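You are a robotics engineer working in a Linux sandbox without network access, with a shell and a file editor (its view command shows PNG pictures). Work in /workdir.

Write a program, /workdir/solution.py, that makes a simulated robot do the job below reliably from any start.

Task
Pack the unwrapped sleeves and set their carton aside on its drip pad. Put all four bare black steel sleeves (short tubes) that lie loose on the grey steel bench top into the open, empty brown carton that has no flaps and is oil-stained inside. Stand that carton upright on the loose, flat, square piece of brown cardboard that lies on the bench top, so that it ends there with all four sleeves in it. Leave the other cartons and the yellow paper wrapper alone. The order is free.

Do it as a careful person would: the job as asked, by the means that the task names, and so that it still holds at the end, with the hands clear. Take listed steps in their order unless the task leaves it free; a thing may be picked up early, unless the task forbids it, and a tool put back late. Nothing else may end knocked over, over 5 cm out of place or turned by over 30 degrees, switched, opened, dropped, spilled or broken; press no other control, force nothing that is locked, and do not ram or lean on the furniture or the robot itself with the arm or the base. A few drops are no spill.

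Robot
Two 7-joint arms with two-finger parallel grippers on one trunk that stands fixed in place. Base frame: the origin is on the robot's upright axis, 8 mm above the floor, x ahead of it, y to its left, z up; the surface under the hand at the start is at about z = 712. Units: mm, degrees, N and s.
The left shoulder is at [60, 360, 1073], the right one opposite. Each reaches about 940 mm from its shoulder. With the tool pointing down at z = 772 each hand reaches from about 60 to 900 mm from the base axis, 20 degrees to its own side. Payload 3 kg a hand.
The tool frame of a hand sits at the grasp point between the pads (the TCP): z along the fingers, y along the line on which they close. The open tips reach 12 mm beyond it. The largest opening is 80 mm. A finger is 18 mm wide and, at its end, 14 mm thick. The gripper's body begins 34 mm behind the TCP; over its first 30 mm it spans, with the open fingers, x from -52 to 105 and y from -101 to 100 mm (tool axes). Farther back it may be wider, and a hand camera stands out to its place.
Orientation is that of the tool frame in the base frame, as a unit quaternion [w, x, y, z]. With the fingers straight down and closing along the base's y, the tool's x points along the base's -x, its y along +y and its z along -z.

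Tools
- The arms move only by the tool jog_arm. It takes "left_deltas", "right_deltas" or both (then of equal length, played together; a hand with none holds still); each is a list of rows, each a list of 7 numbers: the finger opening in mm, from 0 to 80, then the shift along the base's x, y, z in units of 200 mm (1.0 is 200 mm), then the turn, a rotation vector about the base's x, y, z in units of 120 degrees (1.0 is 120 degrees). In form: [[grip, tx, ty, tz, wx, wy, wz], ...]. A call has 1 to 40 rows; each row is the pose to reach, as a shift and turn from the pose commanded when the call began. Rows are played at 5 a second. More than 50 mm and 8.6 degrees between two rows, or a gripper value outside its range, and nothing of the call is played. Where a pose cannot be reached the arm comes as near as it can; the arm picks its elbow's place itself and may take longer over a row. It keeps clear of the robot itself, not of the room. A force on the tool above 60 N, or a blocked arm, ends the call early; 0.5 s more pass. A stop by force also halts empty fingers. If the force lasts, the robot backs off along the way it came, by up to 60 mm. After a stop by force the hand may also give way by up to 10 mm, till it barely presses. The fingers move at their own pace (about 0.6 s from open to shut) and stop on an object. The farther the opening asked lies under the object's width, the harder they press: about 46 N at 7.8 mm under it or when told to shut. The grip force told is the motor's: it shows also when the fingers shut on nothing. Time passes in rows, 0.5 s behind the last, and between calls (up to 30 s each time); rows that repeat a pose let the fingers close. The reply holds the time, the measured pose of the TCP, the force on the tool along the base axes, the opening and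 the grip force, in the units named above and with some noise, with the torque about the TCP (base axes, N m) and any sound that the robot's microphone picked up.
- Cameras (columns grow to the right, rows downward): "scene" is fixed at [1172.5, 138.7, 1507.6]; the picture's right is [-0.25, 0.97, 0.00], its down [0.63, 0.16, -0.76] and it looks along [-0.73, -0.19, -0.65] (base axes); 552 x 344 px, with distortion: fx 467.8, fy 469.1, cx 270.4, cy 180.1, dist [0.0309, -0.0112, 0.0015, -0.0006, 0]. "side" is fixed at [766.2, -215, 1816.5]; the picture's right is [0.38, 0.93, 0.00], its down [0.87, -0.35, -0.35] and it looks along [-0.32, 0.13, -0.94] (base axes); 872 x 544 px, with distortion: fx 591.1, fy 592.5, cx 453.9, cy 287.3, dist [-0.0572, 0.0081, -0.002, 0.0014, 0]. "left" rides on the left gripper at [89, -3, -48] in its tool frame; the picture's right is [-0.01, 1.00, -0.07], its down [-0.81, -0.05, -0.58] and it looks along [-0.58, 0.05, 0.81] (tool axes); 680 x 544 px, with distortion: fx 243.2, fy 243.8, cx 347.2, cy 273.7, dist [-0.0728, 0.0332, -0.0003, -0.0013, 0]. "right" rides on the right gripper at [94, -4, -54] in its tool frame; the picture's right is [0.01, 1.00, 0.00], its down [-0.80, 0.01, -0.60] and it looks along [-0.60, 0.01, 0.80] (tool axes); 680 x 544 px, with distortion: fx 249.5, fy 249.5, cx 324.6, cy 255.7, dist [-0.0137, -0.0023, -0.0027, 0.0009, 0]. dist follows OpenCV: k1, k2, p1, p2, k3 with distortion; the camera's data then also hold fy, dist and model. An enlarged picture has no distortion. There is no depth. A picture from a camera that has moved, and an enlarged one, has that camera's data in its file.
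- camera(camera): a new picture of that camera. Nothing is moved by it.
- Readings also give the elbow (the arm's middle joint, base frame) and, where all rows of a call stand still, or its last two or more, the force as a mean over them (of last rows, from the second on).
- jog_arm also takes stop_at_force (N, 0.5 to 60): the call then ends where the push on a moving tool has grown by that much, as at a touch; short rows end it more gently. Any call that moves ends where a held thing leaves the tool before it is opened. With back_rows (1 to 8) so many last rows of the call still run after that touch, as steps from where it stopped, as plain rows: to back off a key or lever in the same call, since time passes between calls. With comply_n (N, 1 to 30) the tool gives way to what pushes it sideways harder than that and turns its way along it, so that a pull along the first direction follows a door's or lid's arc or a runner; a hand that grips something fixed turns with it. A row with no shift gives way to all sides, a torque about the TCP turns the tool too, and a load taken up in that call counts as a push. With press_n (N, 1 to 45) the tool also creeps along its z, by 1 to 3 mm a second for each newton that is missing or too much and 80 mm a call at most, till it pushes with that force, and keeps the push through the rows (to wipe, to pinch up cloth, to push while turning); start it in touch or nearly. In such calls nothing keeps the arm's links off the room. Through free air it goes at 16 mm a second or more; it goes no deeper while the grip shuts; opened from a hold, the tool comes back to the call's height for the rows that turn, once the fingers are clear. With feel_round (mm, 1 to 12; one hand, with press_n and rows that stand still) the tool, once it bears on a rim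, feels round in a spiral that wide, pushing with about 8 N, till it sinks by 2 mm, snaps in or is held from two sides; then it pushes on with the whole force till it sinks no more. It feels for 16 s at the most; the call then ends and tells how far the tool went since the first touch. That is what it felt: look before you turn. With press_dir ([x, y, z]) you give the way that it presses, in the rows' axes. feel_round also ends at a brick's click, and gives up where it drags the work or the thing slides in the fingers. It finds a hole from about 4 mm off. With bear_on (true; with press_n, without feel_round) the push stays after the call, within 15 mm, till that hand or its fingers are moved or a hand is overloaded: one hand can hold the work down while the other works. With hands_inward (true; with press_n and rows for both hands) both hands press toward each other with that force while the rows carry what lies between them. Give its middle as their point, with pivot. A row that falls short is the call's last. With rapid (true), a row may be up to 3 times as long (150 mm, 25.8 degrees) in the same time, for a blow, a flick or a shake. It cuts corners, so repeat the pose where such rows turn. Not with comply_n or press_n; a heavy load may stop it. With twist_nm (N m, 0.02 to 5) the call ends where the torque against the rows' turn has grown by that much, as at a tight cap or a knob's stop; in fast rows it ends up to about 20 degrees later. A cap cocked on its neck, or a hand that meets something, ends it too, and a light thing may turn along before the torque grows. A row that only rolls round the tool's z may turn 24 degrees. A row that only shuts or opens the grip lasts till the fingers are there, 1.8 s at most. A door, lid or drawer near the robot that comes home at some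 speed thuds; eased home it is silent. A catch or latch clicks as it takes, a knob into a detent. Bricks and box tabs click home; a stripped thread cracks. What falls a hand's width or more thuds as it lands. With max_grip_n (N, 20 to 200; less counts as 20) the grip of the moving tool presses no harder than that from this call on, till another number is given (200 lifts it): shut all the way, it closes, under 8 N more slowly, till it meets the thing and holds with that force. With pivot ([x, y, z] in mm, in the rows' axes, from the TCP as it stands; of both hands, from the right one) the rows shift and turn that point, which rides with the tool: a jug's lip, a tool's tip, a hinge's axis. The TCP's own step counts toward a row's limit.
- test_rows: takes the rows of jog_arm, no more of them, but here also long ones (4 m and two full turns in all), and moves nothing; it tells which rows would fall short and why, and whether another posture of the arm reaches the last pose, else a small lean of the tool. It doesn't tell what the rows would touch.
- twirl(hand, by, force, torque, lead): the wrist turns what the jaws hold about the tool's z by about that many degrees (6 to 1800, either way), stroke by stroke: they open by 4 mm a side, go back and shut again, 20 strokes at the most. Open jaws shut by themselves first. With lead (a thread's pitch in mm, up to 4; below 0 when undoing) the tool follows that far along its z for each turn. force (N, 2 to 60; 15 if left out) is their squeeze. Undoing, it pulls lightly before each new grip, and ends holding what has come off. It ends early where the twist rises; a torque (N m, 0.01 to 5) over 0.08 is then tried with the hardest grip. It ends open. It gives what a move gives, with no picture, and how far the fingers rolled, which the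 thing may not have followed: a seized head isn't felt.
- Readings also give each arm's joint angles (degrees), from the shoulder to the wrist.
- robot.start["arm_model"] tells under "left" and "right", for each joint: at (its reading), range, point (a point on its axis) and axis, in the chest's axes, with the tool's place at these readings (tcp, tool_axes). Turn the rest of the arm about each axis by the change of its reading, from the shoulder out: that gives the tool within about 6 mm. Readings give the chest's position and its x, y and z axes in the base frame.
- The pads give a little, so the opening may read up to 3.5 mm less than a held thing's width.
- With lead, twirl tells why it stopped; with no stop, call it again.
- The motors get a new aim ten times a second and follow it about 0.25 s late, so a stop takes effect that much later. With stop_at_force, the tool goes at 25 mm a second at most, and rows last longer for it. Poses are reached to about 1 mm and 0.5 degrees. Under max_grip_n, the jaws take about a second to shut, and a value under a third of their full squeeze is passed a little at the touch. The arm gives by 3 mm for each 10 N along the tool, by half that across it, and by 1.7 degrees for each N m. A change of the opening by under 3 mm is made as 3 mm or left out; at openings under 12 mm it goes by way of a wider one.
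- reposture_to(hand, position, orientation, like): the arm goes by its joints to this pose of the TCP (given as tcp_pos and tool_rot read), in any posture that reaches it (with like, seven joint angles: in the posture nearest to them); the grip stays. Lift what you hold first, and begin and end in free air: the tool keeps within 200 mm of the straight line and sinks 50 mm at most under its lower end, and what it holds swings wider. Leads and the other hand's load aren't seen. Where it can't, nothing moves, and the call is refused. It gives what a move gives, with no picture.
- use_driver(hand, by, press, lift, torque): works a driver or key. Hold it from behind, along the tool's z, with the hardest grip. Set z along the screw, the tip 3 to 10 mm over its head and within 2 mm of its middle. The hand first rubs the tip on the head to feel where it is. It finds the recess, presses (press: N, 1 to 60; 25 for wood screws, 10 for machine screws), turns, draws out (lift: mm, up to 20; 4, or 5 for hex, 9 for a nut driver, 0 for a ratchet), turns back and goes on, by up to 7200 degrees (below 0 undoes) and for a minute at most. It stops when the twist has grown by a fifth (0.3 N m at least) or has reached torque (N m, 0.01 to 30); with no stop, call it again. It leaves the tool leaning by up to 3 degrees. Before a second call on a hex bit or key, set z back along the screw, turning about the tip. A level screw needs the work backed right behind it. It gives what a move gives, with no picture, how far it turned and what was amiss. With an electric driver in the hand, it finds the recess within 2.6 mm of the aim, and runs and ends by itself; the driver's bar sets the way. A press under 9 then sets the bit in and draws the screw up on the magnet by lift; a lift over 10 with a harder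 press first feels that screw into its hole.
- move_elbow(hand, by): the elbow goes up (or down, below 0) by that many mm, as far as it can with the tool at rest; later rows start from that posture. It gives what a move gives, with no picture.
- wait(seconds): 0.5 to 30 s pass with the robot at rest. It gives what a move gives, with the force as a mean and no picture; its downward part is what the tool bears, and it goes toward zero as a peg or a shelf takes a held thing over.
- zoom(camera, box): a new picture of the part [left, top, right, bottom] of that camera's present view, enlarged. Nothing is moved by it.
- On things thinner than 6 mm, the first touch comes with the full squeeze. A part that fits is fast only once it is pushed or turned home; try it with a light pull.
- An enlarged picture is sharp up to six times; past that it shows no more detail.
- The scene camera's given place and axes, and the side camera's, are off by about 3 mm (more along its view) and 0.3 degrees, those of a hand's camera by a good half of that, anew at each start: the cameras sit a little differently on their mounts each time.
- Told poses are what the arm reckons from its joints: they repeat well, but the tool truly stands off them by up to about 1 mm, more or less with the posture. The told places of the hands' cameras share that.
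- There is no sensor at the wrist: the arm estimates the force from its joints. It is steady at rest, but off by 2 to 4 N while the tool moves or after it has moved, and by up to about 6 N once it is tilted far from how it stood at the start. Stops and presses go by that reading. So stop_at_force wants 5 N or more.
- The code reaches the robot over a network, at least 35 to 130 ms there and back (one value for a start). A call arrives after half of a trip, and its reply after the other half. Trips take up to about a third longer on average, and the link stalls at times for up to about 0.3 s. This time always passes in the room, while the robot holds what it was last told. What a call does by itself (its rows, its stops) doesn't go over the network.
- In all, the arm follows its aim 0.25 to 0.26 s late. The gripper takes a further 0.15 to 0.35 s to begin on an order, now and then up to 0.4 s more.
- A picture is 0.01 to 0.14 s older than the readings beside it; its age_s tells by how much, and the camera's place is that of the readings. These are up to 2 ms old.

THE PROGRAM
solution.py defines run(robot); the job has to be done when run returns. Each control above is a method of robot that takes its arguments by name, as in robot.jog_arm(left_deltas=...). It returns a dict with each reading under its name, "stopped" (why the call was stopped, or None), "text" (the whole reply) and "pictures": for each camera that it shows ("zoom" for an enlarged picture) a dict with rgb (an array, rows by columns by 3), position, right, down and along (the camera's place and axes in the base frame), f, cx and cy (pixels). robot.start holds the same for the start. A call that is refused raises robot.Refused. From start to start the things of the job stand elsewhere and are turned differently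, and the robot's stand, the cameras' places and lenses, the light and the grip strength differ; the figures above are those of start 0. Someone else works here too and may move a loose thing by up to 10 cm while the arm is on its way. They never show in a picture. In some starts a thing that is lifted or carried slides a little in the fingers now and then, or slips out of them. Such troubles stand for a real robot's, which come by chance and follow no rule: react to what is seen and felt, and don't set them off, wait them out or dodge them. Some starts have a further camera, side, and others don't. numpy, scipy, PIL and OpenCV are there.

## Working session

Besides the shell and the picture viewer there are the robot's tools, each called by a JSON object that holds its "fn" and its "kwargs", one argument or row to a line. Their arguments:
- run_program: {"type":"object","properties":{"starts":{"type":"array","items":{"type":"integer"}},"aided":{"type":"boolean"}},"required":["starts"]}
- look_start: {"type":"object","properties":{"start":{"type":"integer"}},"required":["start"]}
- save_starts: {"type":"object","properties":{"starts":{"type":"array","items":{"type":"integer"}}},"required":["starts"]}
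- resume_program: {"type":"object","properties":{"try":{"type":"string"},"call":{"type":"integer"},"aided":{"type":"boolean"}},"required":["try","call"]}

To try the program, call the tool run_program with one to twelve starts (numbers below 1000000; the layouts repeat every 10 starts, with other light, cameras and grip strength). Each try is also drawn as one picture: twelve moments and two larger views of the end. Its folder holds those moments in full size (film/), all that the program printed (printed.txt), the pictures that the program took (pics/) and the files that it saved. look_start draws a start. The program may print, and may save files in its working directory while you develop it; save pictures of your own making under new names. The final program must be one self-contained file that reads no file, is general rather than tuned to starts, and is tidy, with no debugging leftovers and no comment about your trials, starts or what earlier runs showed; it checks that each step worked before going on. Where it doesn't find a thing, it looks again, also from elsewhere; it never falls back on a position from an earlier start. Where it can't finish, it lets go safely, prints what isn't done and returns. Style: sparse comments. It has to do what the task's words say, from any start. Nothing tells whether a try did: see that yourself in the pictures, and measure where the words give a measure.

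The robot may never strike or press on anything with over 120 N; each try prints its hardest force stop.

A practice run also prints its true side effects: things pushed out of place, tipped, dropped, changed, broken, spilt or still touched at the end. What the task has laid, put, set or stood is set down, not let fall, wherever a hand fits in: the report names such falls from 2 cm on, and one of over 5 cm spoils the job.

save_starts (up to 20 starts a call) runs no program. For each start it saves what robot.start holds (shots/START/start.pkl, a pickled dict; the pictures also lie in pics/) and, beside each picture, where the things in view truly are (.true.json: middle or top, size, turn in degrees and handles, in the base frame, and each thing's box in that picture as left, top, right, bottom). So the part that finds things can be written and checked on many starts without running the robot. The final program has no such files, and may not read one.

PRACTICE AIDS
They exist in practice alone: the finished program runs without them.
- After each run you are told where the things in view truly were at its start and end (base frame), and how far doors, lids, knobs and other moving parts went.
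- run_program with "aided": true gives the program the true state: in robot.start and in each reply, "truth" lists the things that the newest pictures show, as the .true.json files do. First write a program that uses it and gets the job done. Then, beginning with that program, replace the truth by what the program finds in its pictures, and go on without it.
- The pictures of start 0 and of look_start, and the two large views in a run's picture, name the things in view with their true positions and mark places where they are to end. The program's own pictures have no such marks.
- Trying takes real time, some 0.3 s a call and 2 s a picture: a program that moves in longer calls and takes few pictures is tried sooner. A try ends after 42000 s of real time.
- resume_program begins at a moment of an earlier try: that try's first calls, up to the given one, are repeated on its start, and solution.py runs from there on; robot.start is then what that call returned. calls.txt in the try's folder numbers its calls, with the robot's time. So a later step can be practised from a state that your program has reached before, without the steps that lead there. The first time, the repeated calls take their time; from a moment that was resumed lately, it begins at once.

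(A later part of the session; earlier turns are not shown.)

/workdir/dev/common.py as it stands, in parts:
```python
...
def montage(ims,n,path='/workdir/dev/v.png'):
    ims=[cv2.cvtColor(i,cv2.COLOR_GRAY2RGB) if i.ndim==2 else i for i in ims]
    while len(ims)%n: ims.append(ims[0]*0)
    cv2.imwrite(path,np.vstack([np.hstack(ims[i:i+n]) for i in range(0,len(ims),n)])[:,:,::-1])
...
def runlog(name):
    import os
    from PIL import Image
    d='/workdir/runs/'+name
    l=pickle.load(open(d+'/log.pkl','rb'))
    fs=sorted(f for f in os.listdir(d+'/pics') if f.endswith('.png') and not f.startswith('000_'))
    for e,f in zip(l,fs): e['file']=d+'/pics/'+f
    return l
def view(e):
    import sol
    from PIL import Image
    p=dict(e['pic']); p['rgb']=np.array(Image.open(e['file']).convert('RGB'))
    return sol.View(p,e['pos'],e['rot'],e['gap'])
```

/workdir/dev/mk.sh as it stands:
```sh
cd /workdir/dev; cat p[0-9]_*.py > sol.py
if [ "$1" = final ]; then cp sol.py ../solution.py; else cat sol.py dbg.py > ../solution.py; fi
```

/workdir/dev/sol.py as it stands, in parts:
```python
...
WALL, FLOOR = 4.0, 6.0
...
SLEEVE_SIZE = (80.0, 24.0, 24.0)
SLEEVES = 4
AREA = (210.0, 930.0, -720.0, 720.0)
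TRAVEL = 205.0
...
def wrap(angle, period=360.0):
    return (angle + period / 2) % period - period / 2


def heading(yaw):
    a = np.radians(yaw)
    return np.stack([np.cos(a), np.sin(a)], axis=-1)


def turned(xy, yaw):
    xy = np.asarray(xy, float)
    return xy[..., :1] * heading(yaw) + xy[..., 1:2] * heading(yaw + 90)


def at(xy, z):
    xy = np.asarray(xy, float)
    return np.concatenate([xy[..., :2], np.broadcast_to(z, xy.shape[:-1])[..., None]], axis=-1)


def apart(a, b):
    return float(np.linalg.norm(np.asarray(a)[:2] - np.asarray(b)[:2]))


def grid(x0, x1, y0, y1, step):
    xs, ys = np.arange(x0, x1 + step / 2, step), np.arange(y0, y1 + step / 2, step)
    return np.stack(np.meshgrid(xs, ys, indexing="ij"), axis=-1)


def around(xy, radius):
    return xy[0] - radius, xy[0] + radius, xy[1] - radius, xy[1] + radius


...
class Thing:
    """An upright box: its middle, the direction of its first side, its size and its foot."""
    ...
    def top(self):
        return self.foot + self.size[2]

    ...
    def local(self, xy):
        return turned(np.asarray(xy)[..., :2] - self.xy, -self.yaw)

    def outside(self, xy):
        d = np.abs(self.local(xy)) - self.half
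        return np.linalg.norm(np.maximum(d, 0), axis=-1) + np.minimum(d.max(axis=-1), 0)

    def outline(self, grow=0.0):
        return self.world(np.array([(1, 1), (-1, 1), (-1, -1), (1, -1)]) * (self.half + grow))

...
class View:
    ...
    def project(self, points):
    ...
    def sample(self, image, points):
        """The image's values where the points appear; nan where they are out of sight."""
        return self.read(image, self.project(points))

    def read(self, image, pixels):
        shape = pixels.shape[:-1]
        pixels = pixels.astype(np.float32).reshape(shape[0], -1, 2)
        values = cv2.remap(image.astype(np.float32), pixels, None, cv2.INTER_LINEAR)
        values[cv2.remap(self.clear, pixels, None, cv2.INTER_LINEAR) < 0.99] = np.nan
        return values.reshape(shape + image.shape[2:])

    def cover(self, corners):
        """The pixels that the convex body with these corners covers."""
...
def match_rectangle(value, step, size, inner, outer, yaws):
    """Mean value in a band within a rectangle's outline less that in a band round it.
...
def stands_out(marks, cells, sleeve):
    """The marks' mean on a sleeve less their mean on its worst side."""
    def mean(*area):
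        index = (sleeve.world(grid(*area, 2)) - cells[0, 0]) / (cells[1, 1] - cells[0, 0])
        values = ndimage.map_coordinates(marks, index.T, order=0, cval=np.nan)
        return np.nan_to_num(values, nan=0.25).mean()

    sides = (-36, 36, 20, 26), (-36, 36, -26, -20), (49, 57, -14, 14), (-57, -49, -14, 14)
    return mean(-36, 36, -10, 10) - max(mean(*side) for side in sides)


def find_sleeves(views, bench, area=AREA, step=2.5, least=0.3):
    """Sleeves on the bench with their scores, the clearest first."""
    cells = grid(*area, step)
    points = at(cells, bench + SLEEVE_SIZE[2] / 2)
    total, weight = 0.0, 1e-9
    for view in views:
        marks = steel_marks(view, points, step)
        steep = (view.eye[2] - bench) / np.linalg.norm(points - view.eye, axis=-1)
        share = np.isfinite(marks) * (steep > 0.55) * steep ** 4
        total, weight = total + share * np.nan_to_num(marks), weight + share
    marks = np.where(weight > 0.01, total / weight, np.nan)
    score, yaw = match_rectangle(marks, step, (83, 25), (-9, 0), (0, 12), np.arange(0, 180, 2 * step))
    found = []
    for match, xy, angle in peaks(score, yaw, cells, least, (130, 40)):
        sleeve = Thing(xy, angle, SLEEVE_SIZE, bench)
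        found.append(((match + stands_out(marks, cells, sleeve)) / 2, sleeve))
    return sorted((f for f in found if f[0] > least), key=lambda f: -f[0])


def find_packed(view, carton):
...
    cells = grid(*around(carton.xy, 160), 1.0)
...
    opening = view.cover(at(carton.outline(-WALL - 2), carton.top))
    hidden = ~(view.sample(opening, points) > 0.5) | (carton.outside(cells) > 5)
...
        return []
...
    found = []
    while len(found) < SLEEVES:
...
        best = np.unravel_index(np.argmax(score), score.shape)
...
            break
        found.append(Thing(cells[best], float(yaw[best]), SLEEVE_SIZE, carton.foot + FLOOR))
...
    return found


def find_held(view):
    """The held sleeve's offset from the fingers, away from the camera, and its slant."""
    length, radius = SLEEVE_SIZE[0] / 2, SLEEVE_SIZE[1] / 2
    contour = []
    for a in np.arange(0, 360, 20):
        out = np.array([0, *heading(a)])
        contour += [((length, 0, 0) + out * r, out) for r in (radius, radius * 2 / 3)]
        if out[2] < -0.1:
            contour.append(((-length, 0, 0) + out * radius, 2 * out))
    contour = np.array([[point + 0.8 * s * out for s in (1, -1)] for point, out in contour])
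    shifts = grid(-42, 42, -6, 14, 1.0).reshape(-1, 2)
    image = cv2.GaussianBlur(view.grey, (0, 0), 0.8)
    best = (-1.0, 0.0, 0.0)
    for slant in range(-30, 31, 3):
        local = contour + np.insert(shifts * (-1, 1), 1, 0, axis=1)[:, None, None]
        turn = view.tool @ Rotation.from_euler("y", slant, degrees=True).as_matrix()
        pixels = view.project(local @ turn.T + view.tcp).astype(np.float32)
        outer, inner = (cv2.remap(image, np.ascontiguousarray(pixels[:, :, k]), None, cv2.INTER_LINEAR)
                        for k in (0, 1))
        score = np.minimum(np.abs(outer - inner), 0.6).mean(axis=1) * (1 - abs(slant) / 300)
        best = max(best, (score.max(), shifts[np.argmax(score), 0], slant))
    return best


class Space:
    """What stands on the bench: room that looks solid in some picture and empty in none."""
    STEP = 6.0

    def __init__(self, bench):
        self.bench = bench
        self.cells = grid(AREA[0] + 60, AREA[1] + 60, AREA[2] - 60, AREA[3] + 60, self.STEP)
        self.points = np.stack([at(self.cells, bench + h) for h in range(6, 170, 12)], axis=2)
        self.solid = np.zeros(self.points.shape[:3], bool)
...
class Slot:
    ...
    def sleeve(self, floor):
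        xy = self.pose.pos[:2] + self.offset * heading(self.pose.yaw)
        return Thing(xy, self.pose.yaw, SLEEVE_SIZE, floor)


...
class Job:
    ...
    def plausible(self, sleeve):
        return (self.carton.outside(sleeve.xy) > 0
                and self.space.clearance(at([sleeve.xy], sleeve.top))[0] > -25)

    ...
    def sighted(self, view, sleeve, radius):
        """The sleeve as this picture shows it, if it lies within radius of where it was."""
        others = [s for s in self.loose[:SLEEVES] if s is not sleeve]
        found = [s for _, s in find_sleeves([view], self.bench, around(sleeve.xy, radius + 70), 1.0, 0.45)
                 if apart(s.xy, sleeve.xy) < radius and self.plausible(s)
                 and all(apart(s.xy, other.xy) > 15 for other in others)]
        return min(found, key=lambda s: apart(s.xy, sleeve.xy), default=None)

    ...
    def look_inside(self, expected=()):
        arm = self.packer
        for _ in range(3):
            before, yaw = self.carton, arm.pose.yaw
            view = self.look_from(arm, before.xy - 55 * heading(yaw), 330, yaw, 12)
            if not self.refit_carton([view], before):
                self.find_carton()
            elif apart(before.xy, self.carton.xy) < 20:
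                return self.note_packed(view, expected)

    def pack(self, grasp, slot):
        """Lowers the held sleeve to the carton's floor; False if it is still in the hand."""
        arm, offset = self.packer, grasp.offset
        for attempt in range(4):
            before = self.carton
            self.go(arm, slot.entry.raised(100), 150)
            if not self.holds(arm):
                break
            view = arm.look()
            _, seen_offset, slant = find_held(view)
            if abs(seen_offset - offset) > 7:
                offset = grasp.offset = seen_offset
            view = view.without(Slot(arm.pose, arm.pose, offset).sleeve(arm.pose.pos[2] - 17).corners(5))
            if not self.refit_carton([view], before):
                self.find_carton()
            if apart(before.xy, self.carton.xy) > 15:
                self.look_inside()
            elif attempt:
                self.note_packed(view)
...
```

View /workdir/dev/v.png

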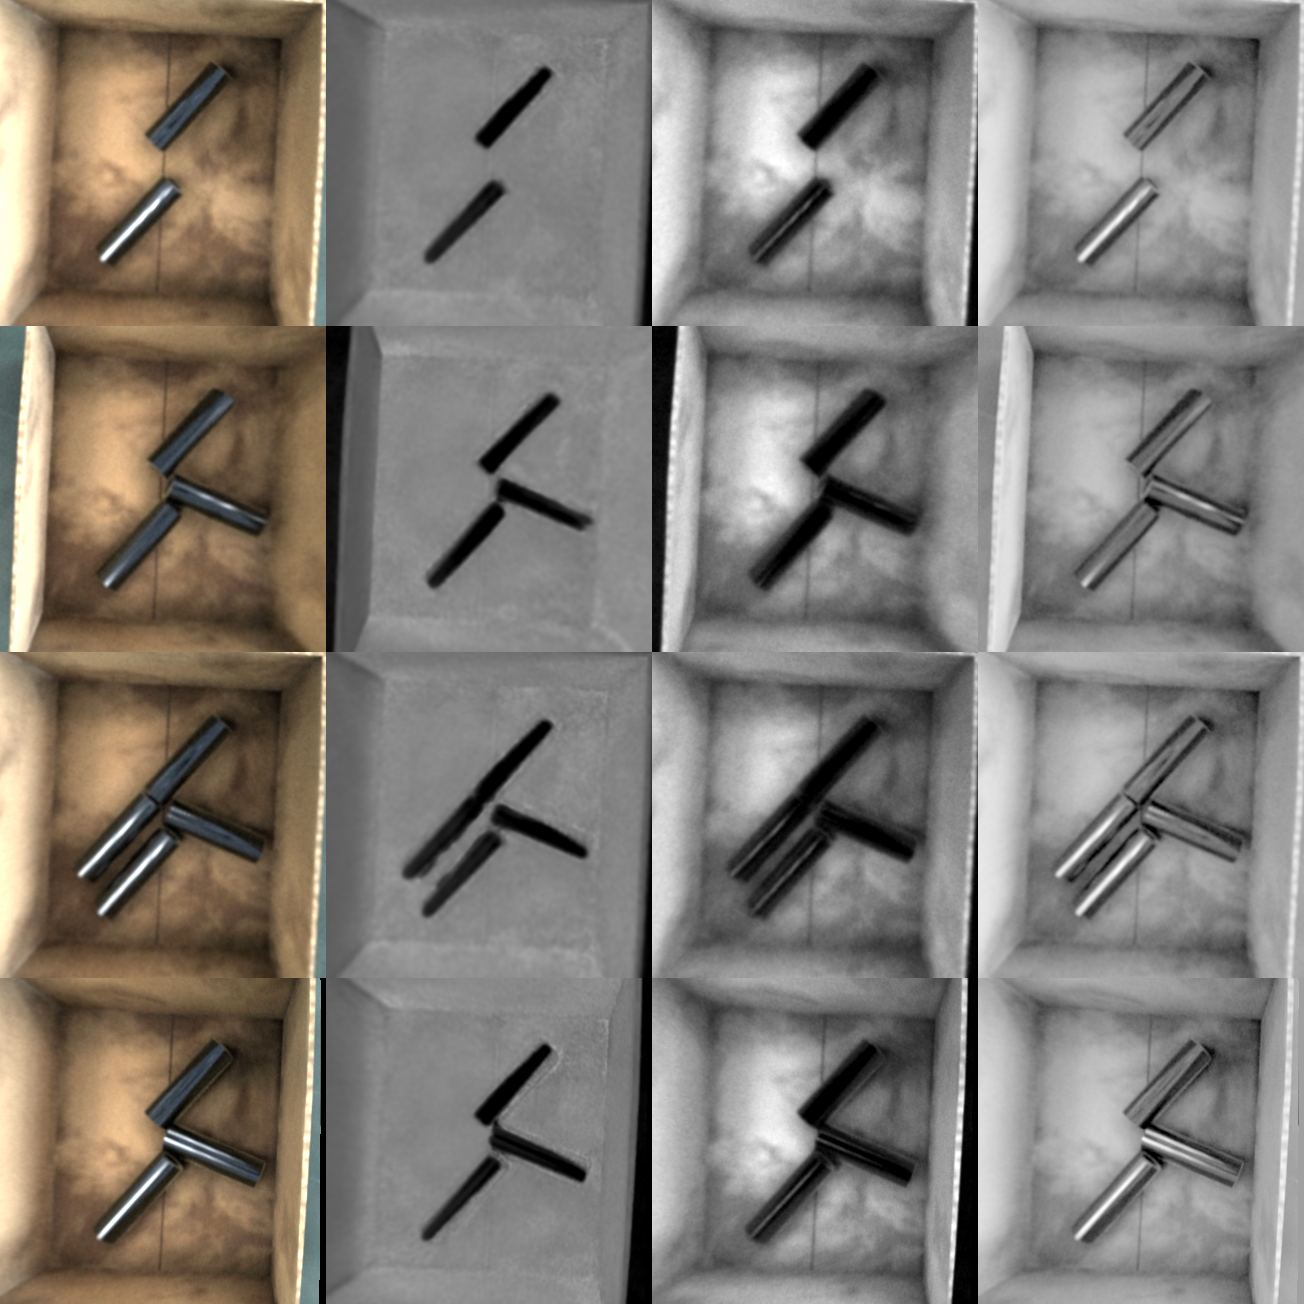

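```bash
cd /workdir/dev; python - <<'EOF'
import re
s=open('p3_sleeve.py').read()
a=s.index('def find_packed'); b=s.index('def find_held')
s=s[:a]+'''def find_packed(view, carton):
    """Sleeves in the carton: seen from above, each shows a colourless stripe along its top."""
    cells = grid(*around(carton.xy, 160), 1.0)
    points = at(cells, carton.foot + FLOOR + 0.8 * SLEEVE_SIZE[2])
    opening = view.cover(at(carton.outline(-WALL - 2), carton.top))
    hidden = ~(view.sample(opening, points) > 0.5) | (carton.outside(cells) > 5)
    if hidden.all():
        return []
    tint = np.where(hidden, np.nan, view.sample(view.tint, points))
    marks = np.clip((0.85 - tint / np.nanmedian(tint)) / 0.45, 0, 1)
    found = []
    while len(found) < SLEEVES:
        score, yaw = match_rectangle(marks, 1.0, (79, 14), (-8, 0), (0, 7), np.arange(0, 180, 2))
        best = np.unravel_index(np.argmax(score), score.shape)
        if score[best] < 0.3:
            break
        found.append(Thing(cells[best], float(yaw[best]), SLEEVE_SIZE, carton.foot + FLOOR))
        marks[found[-1].outside(cells) < 0] = 0
    return found


'''+s[b:]
open('p3_sleeve.py','w').write(s)
EOF
sh mk.sh
cat > t_pk.py <<'EOF'
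import sys
from common import *
import sol
from sol import *
orig=sol.match_rectangle; SC=[]
def mr(*a):
    r=orig(*a); SC.append(round(float(r[0].max()),2)); return r
sol.match_rectangle=mr
for name in sys.argv[1:]:
  l=runlog(name)
  for i,e in enumerate(l):
    if 'look_inside' not in e['tag'] and e['tag'][0]!='pack': continue
    v=view(e); c=Thing(**e['carton']); SC.clear()
    f=find_packed(v,c)
    T=[t for t in e['truth'] if t['name']=='steel sleeve' and c.outside(np.array(t['centre']))<0 and t['centre'][2]<c.top]
    err=[]
    for s in f:
        if not T: err.append('FALSE'); continue
        t=min(T,key=lambda t:apart(t['centre'],s.xy)); d=turned(s.xy-np.array(t['centre'][:2]),-t['yaw'])
        err.append(f"({d[0]:.0f},{d[1]:.0f},{wrap(s.yaw-t['yaw'],180):.0f})")
    print(name,i,e['tag'][0][:4],len(f),len(T),SC,*err)
EOF
python t_pk.py 006_start30
python -c "
from common import *
l=runlog('006_start30')
ims=[]
for i in (11,17,21,30,31,32):
    v=view(l[i]); u=v.project(v.tcp).round().astype(int)
    ims.append(cv2.resize(np.clip(v.rgb[u[1]-90:u[1]+130,u[0]-75:u[0]+75]*1.5,0,255).astype(np.uint8),None,fx=3,fy=3,interpolation=cv2.INTER_CUBIC))
    t=max([t for t in l[i]['truth'] if t['name']=='steel sleeve'],key=lambda t:t['centre'][2])
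    print(i,(np.array(t['centre'])-v.tcp)@v.tool,t['tilt'],l[i]['gap'])
montage(ims,3)
"
```

```text
006_start30 11 pack 4 0 [0.34, 0.37, 0.34, 0.36] FALSE FALSE FALSE FALSE
006_start30 12 look 4 1 [0.87, 0.34, 0.34, 0.37] (-1,4,-1) (-43,-69,-49) (-32,92,41) (28,144,41)
006_start30 17 pack 4 1 [0.89, 0.34, 0.37, 0.35] (1,-0,1) (1,121,39) (-60,69,41) (-68,89,41)
006_start30 18 look 4 2 [0.88, 0.85, 0.34, 0.34] (-0,0,1) (-1,-2,-1) (-44,-70,-49) (-34,90,41)
006_start30 21 pack 4 2 [0.89, 0.86, 0.34, 0.35] (0,1,-3) (0,-1,-1) (-59,-53,-51) (-7,-114,-51)
006_start30 22 look 4 3 [0.88, 0.84, 0.85, 0.34] (1,1,-1) (-1,-1,-1) (-0,-1,-1) (-59,-53,-51)
006_start30 30 pack 4 3 [0.83, 0.86, 0.81, 0.34] (-0,0,1) (-1,1,-1) (-2,-1,-3) (-70,-38,-51)
006_start30 31 pack 4 3 [0.83, 0.85, 0.8, 0.34] (-0,1,-1) (-1,1,-1) (-2,-1,-1) (64,24,-71)
006_start30 32 pack 4 3 [0.86, 0.85, 0.8, 0.34] (0,-0,1) (-2,1,-1) (-3,-1,-1) (49,62,-69)
006_start30 33 look 4 4 [0.83, 0.81, 0.81, 0.81] (-2,1,-1) (-1,-0,1) (4,-1,1) (-2,-2,-1)
11 [-25.32   0.82   2.12] 2 23.2
17 [-26.46  -0.64   4.12] 10 23.2
21 [-7.87 -0.63  1.12] 2 23.2
30 [-11.76   0.09   2.12] 9 23.2
31 [-11.56   0.49   2.12] 8 23.2
32 [-12.19   0.35   2.12] 9 23.2
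```

View /workdir/dev/v.png

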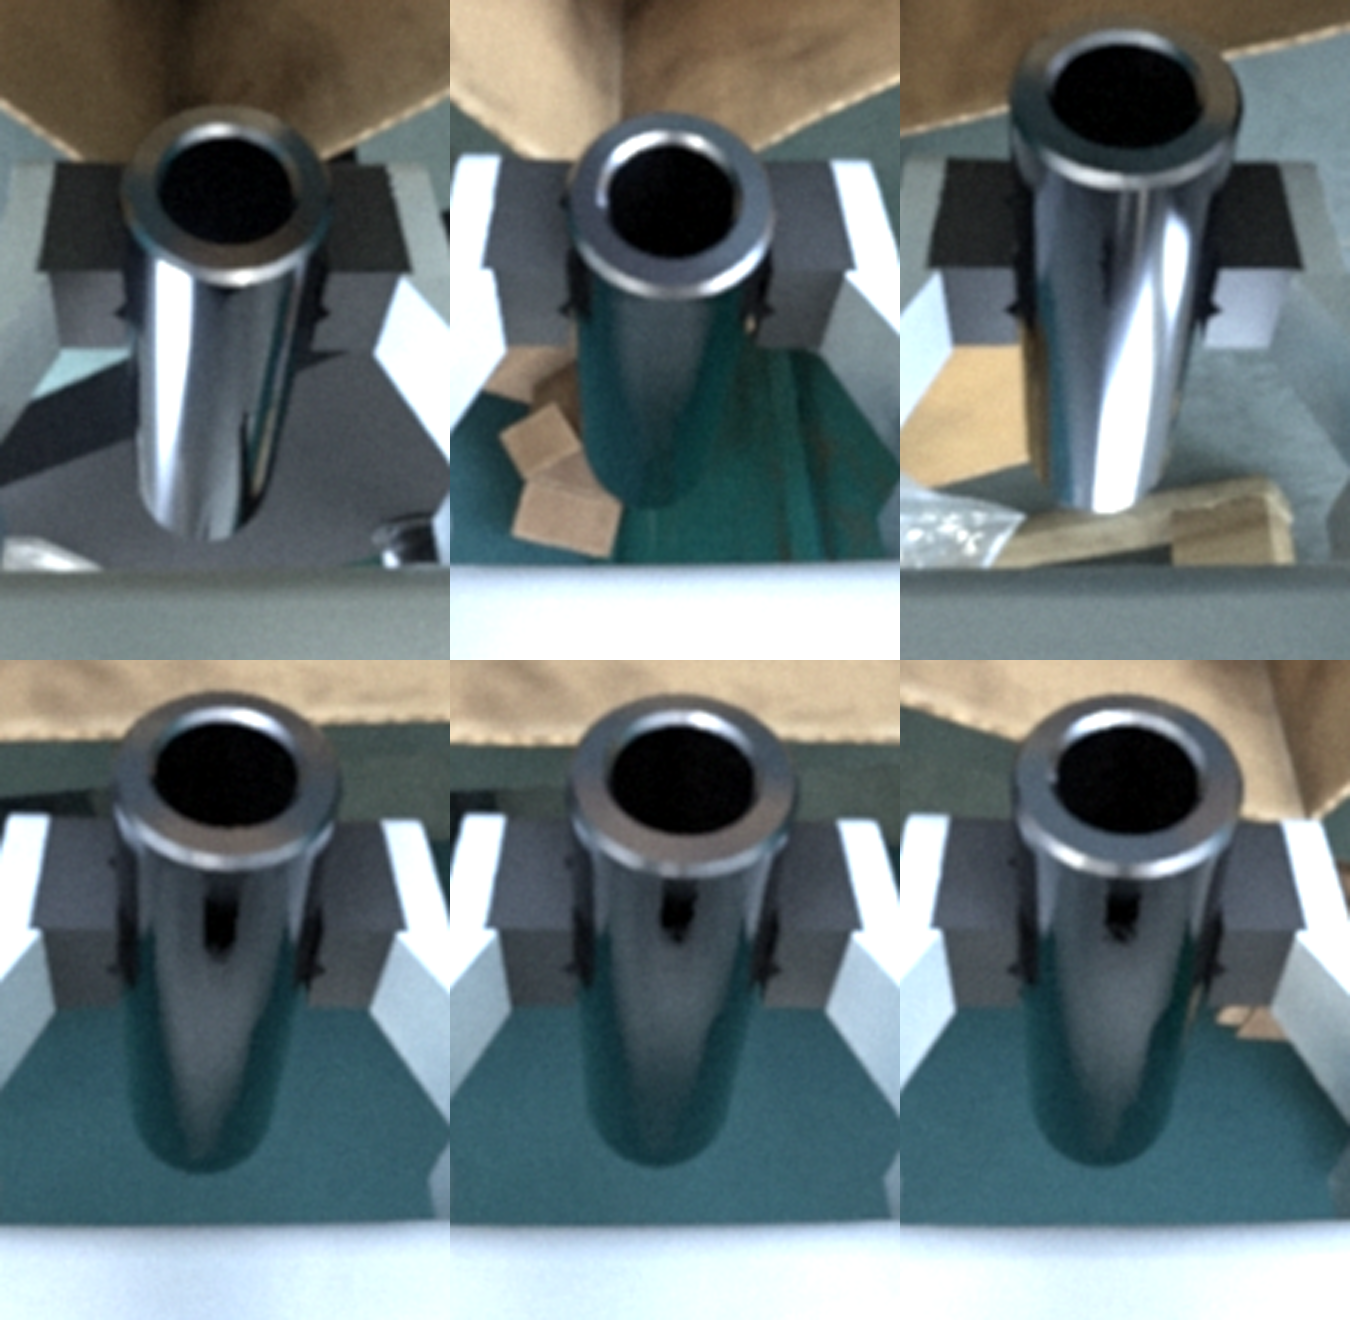

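```bash
cd /workdir/dev; python - <<'EOF'
s=open('p3_sleeve.py').read()
s=s.replace("marks = np.clip((0.85 - tint / np.nanmedian(tint)) / 0.45, 0, 1)","marks = np.nan_to_num(np.clip((0.85 - tint / np.nanmedian(tint)) / 0.45, 0, 1))").replace("if score[best] < 0.3:","if score[best] < 0.4:")
a=s.index('def find_held'); b=s.index('class Space')
s=s[:a]+'''def find_held(view):
    """How far the held sleeve's middle lies beyond the fingers, judged by its black bore."""
    ring = np.insert(heading(np.arange(0, 360, 15)), 0, 0, axis=1)
    rings = ring * (BORE / 2 + np.array([0.7, -0.7]))[:, None, None]
    ends = np.stack(np.meshgrid(np.arange(0, 75.0), np.arange(-2, 2.1, 0.5), np.arange(-10, 12, 0.5)),
                    axis=-1).reshape(-1, 3)
    pixels = view.project((ends[:, None, None] + rings) @ view.tool.T + view.tcp).astype(np.float32)
    image = cv2.GaussianBlur(view.grey, (0, 0), 0.8)
    rim, bore = (cv2.remap(image, np.ascontiguousarray(pixels[:, k]), None, cv2.INTER_LINEAR)
                 for k in (0, 1))
    score = np.minimum(rim - bore, 0.8).mean(axis=1)
    return score.max(), SLEEVE_SIZE[0] / 2 - ends[np.argmax(score), 0], ends[np.argmax(score)]


'''+s[b:]
open('p3_sleeve.py','w').write(s)
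s=open('p0_head.py').read()
s=s.replace("SLEEVES = 4\n","BORE = 16.0\nSLEEVES = 4\n")
open('p0_head.py','w').write(s)
EOF
sh mk.sh
cat > t_held.py <<'EOF'
import sys
from common import *
from sol import *
for name in sys.argv[1:]:
  l=runlog(name)
  for i,e in enumerate(l):
    if e['tag'][0]!='pack': continue
    v=view(e)
    t=max([t for t in e['truth'] if t['name']=='steel sleeve'],key=lambda t:t['centre'][2])
    print(name,i,find_held(v),(np.array(t['centre'])-v.tcp)@v.tool)
EOF
python t_held.py 006_start30
python -c "
from common import *
from sol import *
l=runlog('006_start30')
ims=[]
for i in (23,25,34,19):
    v=view(l[i]); im=np.clip(v.rgb*1.3,0,255).astype(np.uint8)
    for sc,s in find_sleeves([v],714,around(v.eye,300),1.5,0.45):
        cv2.polylines(im,[v.project(at(s.outline(4),726)).round().astype(np.int32)],True,(255,0,0)); cv2.putText(im,'%.2f'%sc,tuple(v.project(at(s.xy,726)).astype(int)+15),0,0.5,(255,255,0))
    ims.append(im)
montage(ims,2)
"
```

```text
006_start30 11 (np.float32(0.7998164), np.float64(31.0), array([9., 0., 6.])) [-25.32   0.82   2.12]
006_start30 17 (np.float32(0.8), np.float64(36.0), array([ 4. , -1. ,  7.5])) [-26.46  -0.64   4.12]
006_start30 21 (np.float32(0.8), np.float64(15.0), array([25. , -1.5,  6.5])) [-7.87 -0.63  1.12]
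006_start30 30 (np.float32(0.8), np.float64(19.0), array([21. , -1.5,  7. ])) [-11.76   0.09   2.12]
006_start30 31 (np.float32(0.8), np.float64(19.0), array([21. , -0.5,  6.5])) [-11.56   0.49   2.12]
006_start30 32 (np.float32(0.8), np.float64(21.0), array([19. , -1. ,  7.5])) [-12.19   0.35   2.12]
```

View /workdir/dev/v.png

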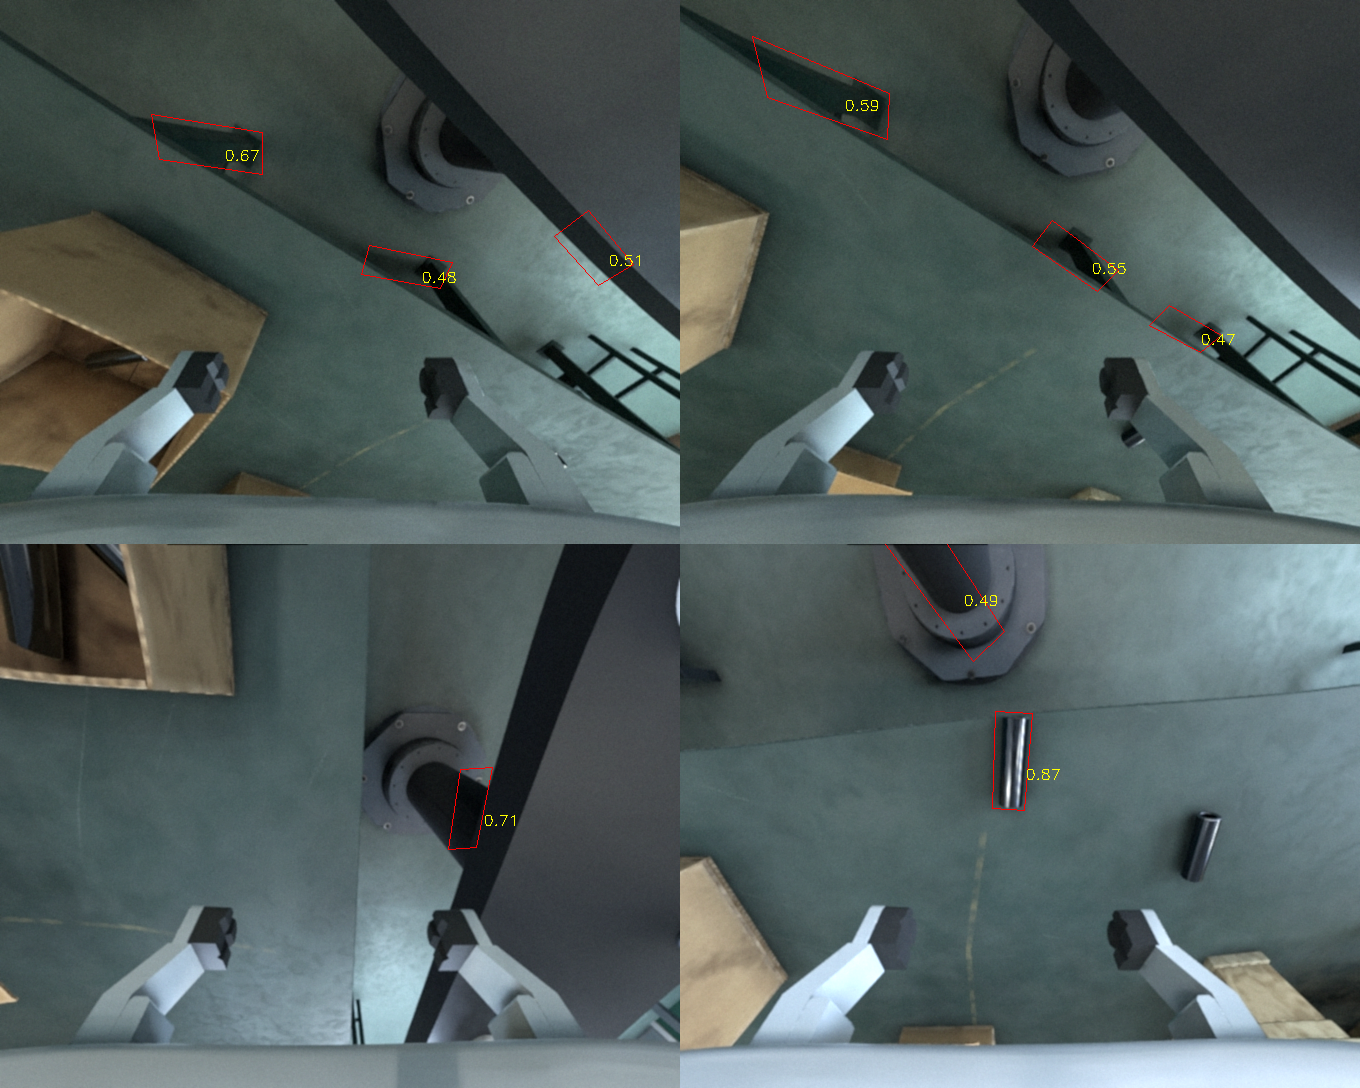

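```bash
cd /workdir/dev; python - <<'EOF'
def sub(f,*pairs):
    s=open(f).read()
    for a,b in pairs:
        assert s.count(a)==1,(f,a,s.count(a))
        s=s.replace(a,b)
    open(f,'w').write(s)
open('ed.py','w').write('''def sub(f,*pairs):
    s=open(f).read()
    for a,b in pairs:
        assert s.count(a)==1,(f,a,s.count(a))
        s=s.replace(a,b)
    open(f,'w').write(s)
def between(f,a,b,new):
    s=open(f).read()
    i=s.index(a); j=s.index(b,i) if b else len(s)
    open(f,'w').write(s[:i]+new+s[j:])
''')
sub('p0_head.py',("BORE = 16.0","BORE = 14.5"))
sub('p3_sleeve.py',("""    score = np.minimum(rim - bore, 0.8).mean(axis=1)
    return score.max(), SLEEVE_SIZE[0] / 2 - ends[np.argmax(score), 0], ends[np.argmax(score)]
""","""    score = np.tanh(rim - bore).mean(axis=1)
    return score.max(), SLEEVE_SIZE[0] / 2 - ends[np.argmax(score), 0], ends[np.argmax(score)]
"""))
sub('p6_job.py',("""            _, seen_offset, slant = find_held(view)
            if abs(seen_offset - offset) > 7:""","""            score, seen_offset, _ = find_held(view)
            if score > 0.4 and abs(seen_offset - offset) > 5:"""),
("before.xy - 55 * heading(yaw), 330, yaw, 12)","before.xy - 40 * heading(yaw), 340, yaw, 20)"),
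("""        found = [s for _, s in find_sleeves([view], self.bench, around(sleeve.xy, radius + 70), 1.0, 0.45)
                 if apart(s.xy, sleeve.xy) < radius and self.plausible(s)
                 and all(apart(s.xy, other.xy) > 15 for other in others)]
""","""        found = find_sleeves([view], self.bench, around(sleeve.xy, radius + 70), 1.0, 0.4)
        found = [s for score, s in found
                 if apart(s.xy, sleeve.xy) < (radius if score > 0.58 else min(radius, 25))
                 and self.plausible(s) and all(apart(s.xy, other.xy) > 15 for other in others)]
"""),
("""        return (self.carton.outside(sleeve.xy) > 0
""","""        return (self.carton.outside(sleeve.xy) > 0 and sleeve.xy[0] > AREA[0] + 40
"""))
EOF
sh mk.sh; python t_held.py 006_start30; python t_pk.py 006_start30
python -c "
from common import *
from sol import *
l=runlog('006_start30')
ims=[]
for i in (10,14,16,20):
    v=view(l[i]); im=np.clip(v.rgb*1.3,0,255).astype(np.uint8)
    for sc,s in find_sleeves([v],714,around(v.tcp,100),1.,0.35):
        cv2.polylines(im,[v.project(at(s.outline(0),726)).round().astype(np.int32)],True,(255,0,0)); cv2.putText(im,'%.2f'%sc,tuple(v.project(at(s.xy,726)).astype(int)+15),0,0.5,(255,255,0))
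    ims.append(im)
montage(ims,2)
"
```

```text
006_start30 11 (np.float32(0.8103427), np.float64(25.0), array([15. , -0.5,  1. ])) [-25.32   0.82   2.12]
006_start30 17 (np.float32(0.9189485), np.float64(25.0), array([15. , -1.5,  0. ])) [-26.46  -0.64   4.12]
006_start30 21 (np.float32(0.8459234), np.float64(9.0), array([31., -2.,  1.])) [-7.87 -0.63  1.12]
006_start30 30 (np.float32(0.9162609), np.float64(13.0), array([27. , -1.5,  2. ])) [-11.76   0.09   2.12]
006_start30 31 (np.float32(0.9260661), np.float64(13.0), array([27. , -0.5,  1.5])) [-11.56   0.49   2.12]
006_start30 32 (np.float32(0.927443), np.float64(14.0), array([26., -1.,  2.])) [-12.19   0.35   2.12]
006_start30 11 pack 0 0 [0.15]
006_start30 12 look 1 1 [0.87, 0.16] (-1,4,-1)
006_start30 17 pack 1 1 [0.89, 0.09] (1,-0,1)
006_start30 18 look 2 2 [0.88, 0.85, 0.09] (-0,0,1) (-1,-2,-1)
006_start30 21 pack 2 2 [0.89, 0.86, 0.29] (0,1,-3) (0,-1,-1)
006_start30 22 look 3 3 [0.88, 0.84, 0.85, 0.29] (1,1,-1) (-1,-1,-1) (-0,-1,-1)
006_start30 30 pack 3 3 [0.83, 0.86, 0.81, 0.09] (-0,0,1) (-1,1,-1) (-2,-1,-3)
006_start30 31 pack 3 3 [0.83, 0.85, 0.8, 0.09] (-0,1,-1) (-1,1,-1) (-2,-1,-1)
006_start30 32 pack 3 3 [0.86, 0.85, 0.8, 0.09] (0,-0,1) (-2,1,-1) (-3,-1,-1)
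006_start30 33 look 4 4 [0.83, 0.81, 0.81, 0.81] (-2,1,-1) (-1,-0,1) (4,-1,1) (-2,-2,-1)
```

View /workdir/dev/v.png

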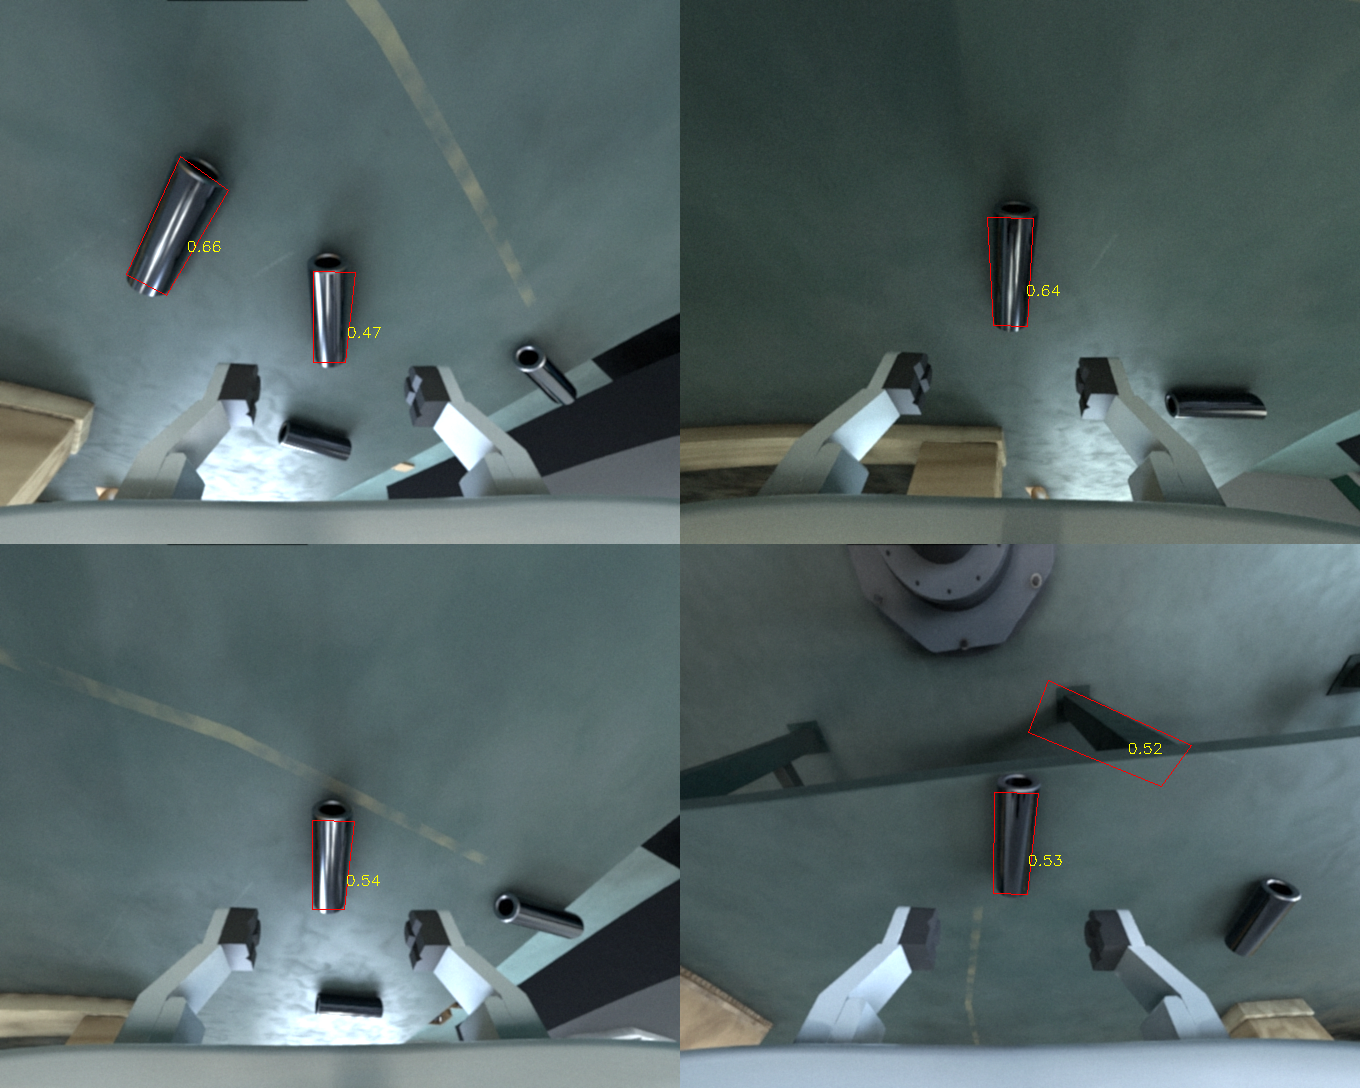

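```bash
cd /workdir/dev; python - <<'EOF'
from ed import *
sub('p3_sleeve.py',("""    sides = (-36, 36, 20, 26), (-36, 36, -26, -20), (49, 57, -14, 14), (-57, -49, -14, 14)
""","""    x, y = sleeve.half + 8
    sides = (-36, 36, y, y + 6), (-36, 36, -y - 6, -y), (x, x + 8, -14, 14), (-x - 8, -x, -14, 14)
"""),
('''def find_sleeves(views, bench, area=AREA, step=2.5, least=0.3):''','''def apparent_size(sleeve, eye):
    along, across = np.minimum(np.abs(sleeve.local(eye)) / (eye[2] - sleeve.foot), 1.2)
    return SLEEVE_SIZE[0] + 0.8 * along * SLEEVE_SIZE[1], np.hypot(1, across) * SLEEVE_SIZE[1]


def find_sleeves(views, bench, area=AREA, step=2.5, least=0.3, size=(83, 25)):'''),
("(steep > 0.55) * steep ** 4","(steep > (0.55 if len(views) > 1 else 0.45)) * steep ** 4"),
("match_rectangle(marks, step, (83, 25),","match_rectangle(marks, step, size,"),
("""        sleeve = Thing(xy, angle, SLEEVE_SIZE, bench)
        found.append(((match + stands_out(marks, cells, sleeve)) / 2, sleeve))
""","""        apartness = stands_out(marks, cells, Thing(xy, angle, size, bench))
        found.append(((match + apartness) / 2, Thing(xy, angle, SLEEVE_SIZE, bench)))
"""))
sub('p6_job.py',("""around(sleeve.xy, radius + 70), 1.0, 0.4)
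""","""around(sleeve.xy, radius + 80), 1.0, 0.4,
                             apparent_size(sleeve, view.eye))
"""))
EOF
sh mk.sh
python -c "
from common import *
from sol import *
l=runlog('006_start30')
for i in (9,10,13,14,15,16,19,20,26,27,28,29):
    e=l[i]; v=view(e)
    t=min([t for t in e['truth'] if t['name']=='steel sleeve'],key=lambda t:apart(t['centre'],v.tcp)); T=Thing(np.array(t['centre'][:2]),t['yaw'],SLEEVE_SIZE,714)
    for sc,s in find_sleeves([v],714,around(T.xy,90),1.,0.35,apparent_size(T,v.eye))[:1]:
        print(i,round(sc,2),T.local(s.xy),wrap(s.yaw-T.yaw,180))
"
```

```text
9 0.82 [ 0.8 -0.6] -3.0
10 0.81 [ 2.2 -0.4] -3.0
13 0.86 [-0.03  1.  ] 0.0
14 0.81 [-1.03  0.96] 0.0
15 0.86 [ 0. -0.] -1.0
16 0.83 [ 0.97 -0.26] -1.0
19 0.84 [ 1.2  -1.88] 2.0
20 0.45 [ 2.2  -1.78] 0.0
26 0.76 [ 0.93 -2.03] 0.0
27 0.86 [ 0.89 -3.03] 2.0
28 0.85 [0. 0.] -1.0
29 0.86 [0.29 0.96] -1.0
```

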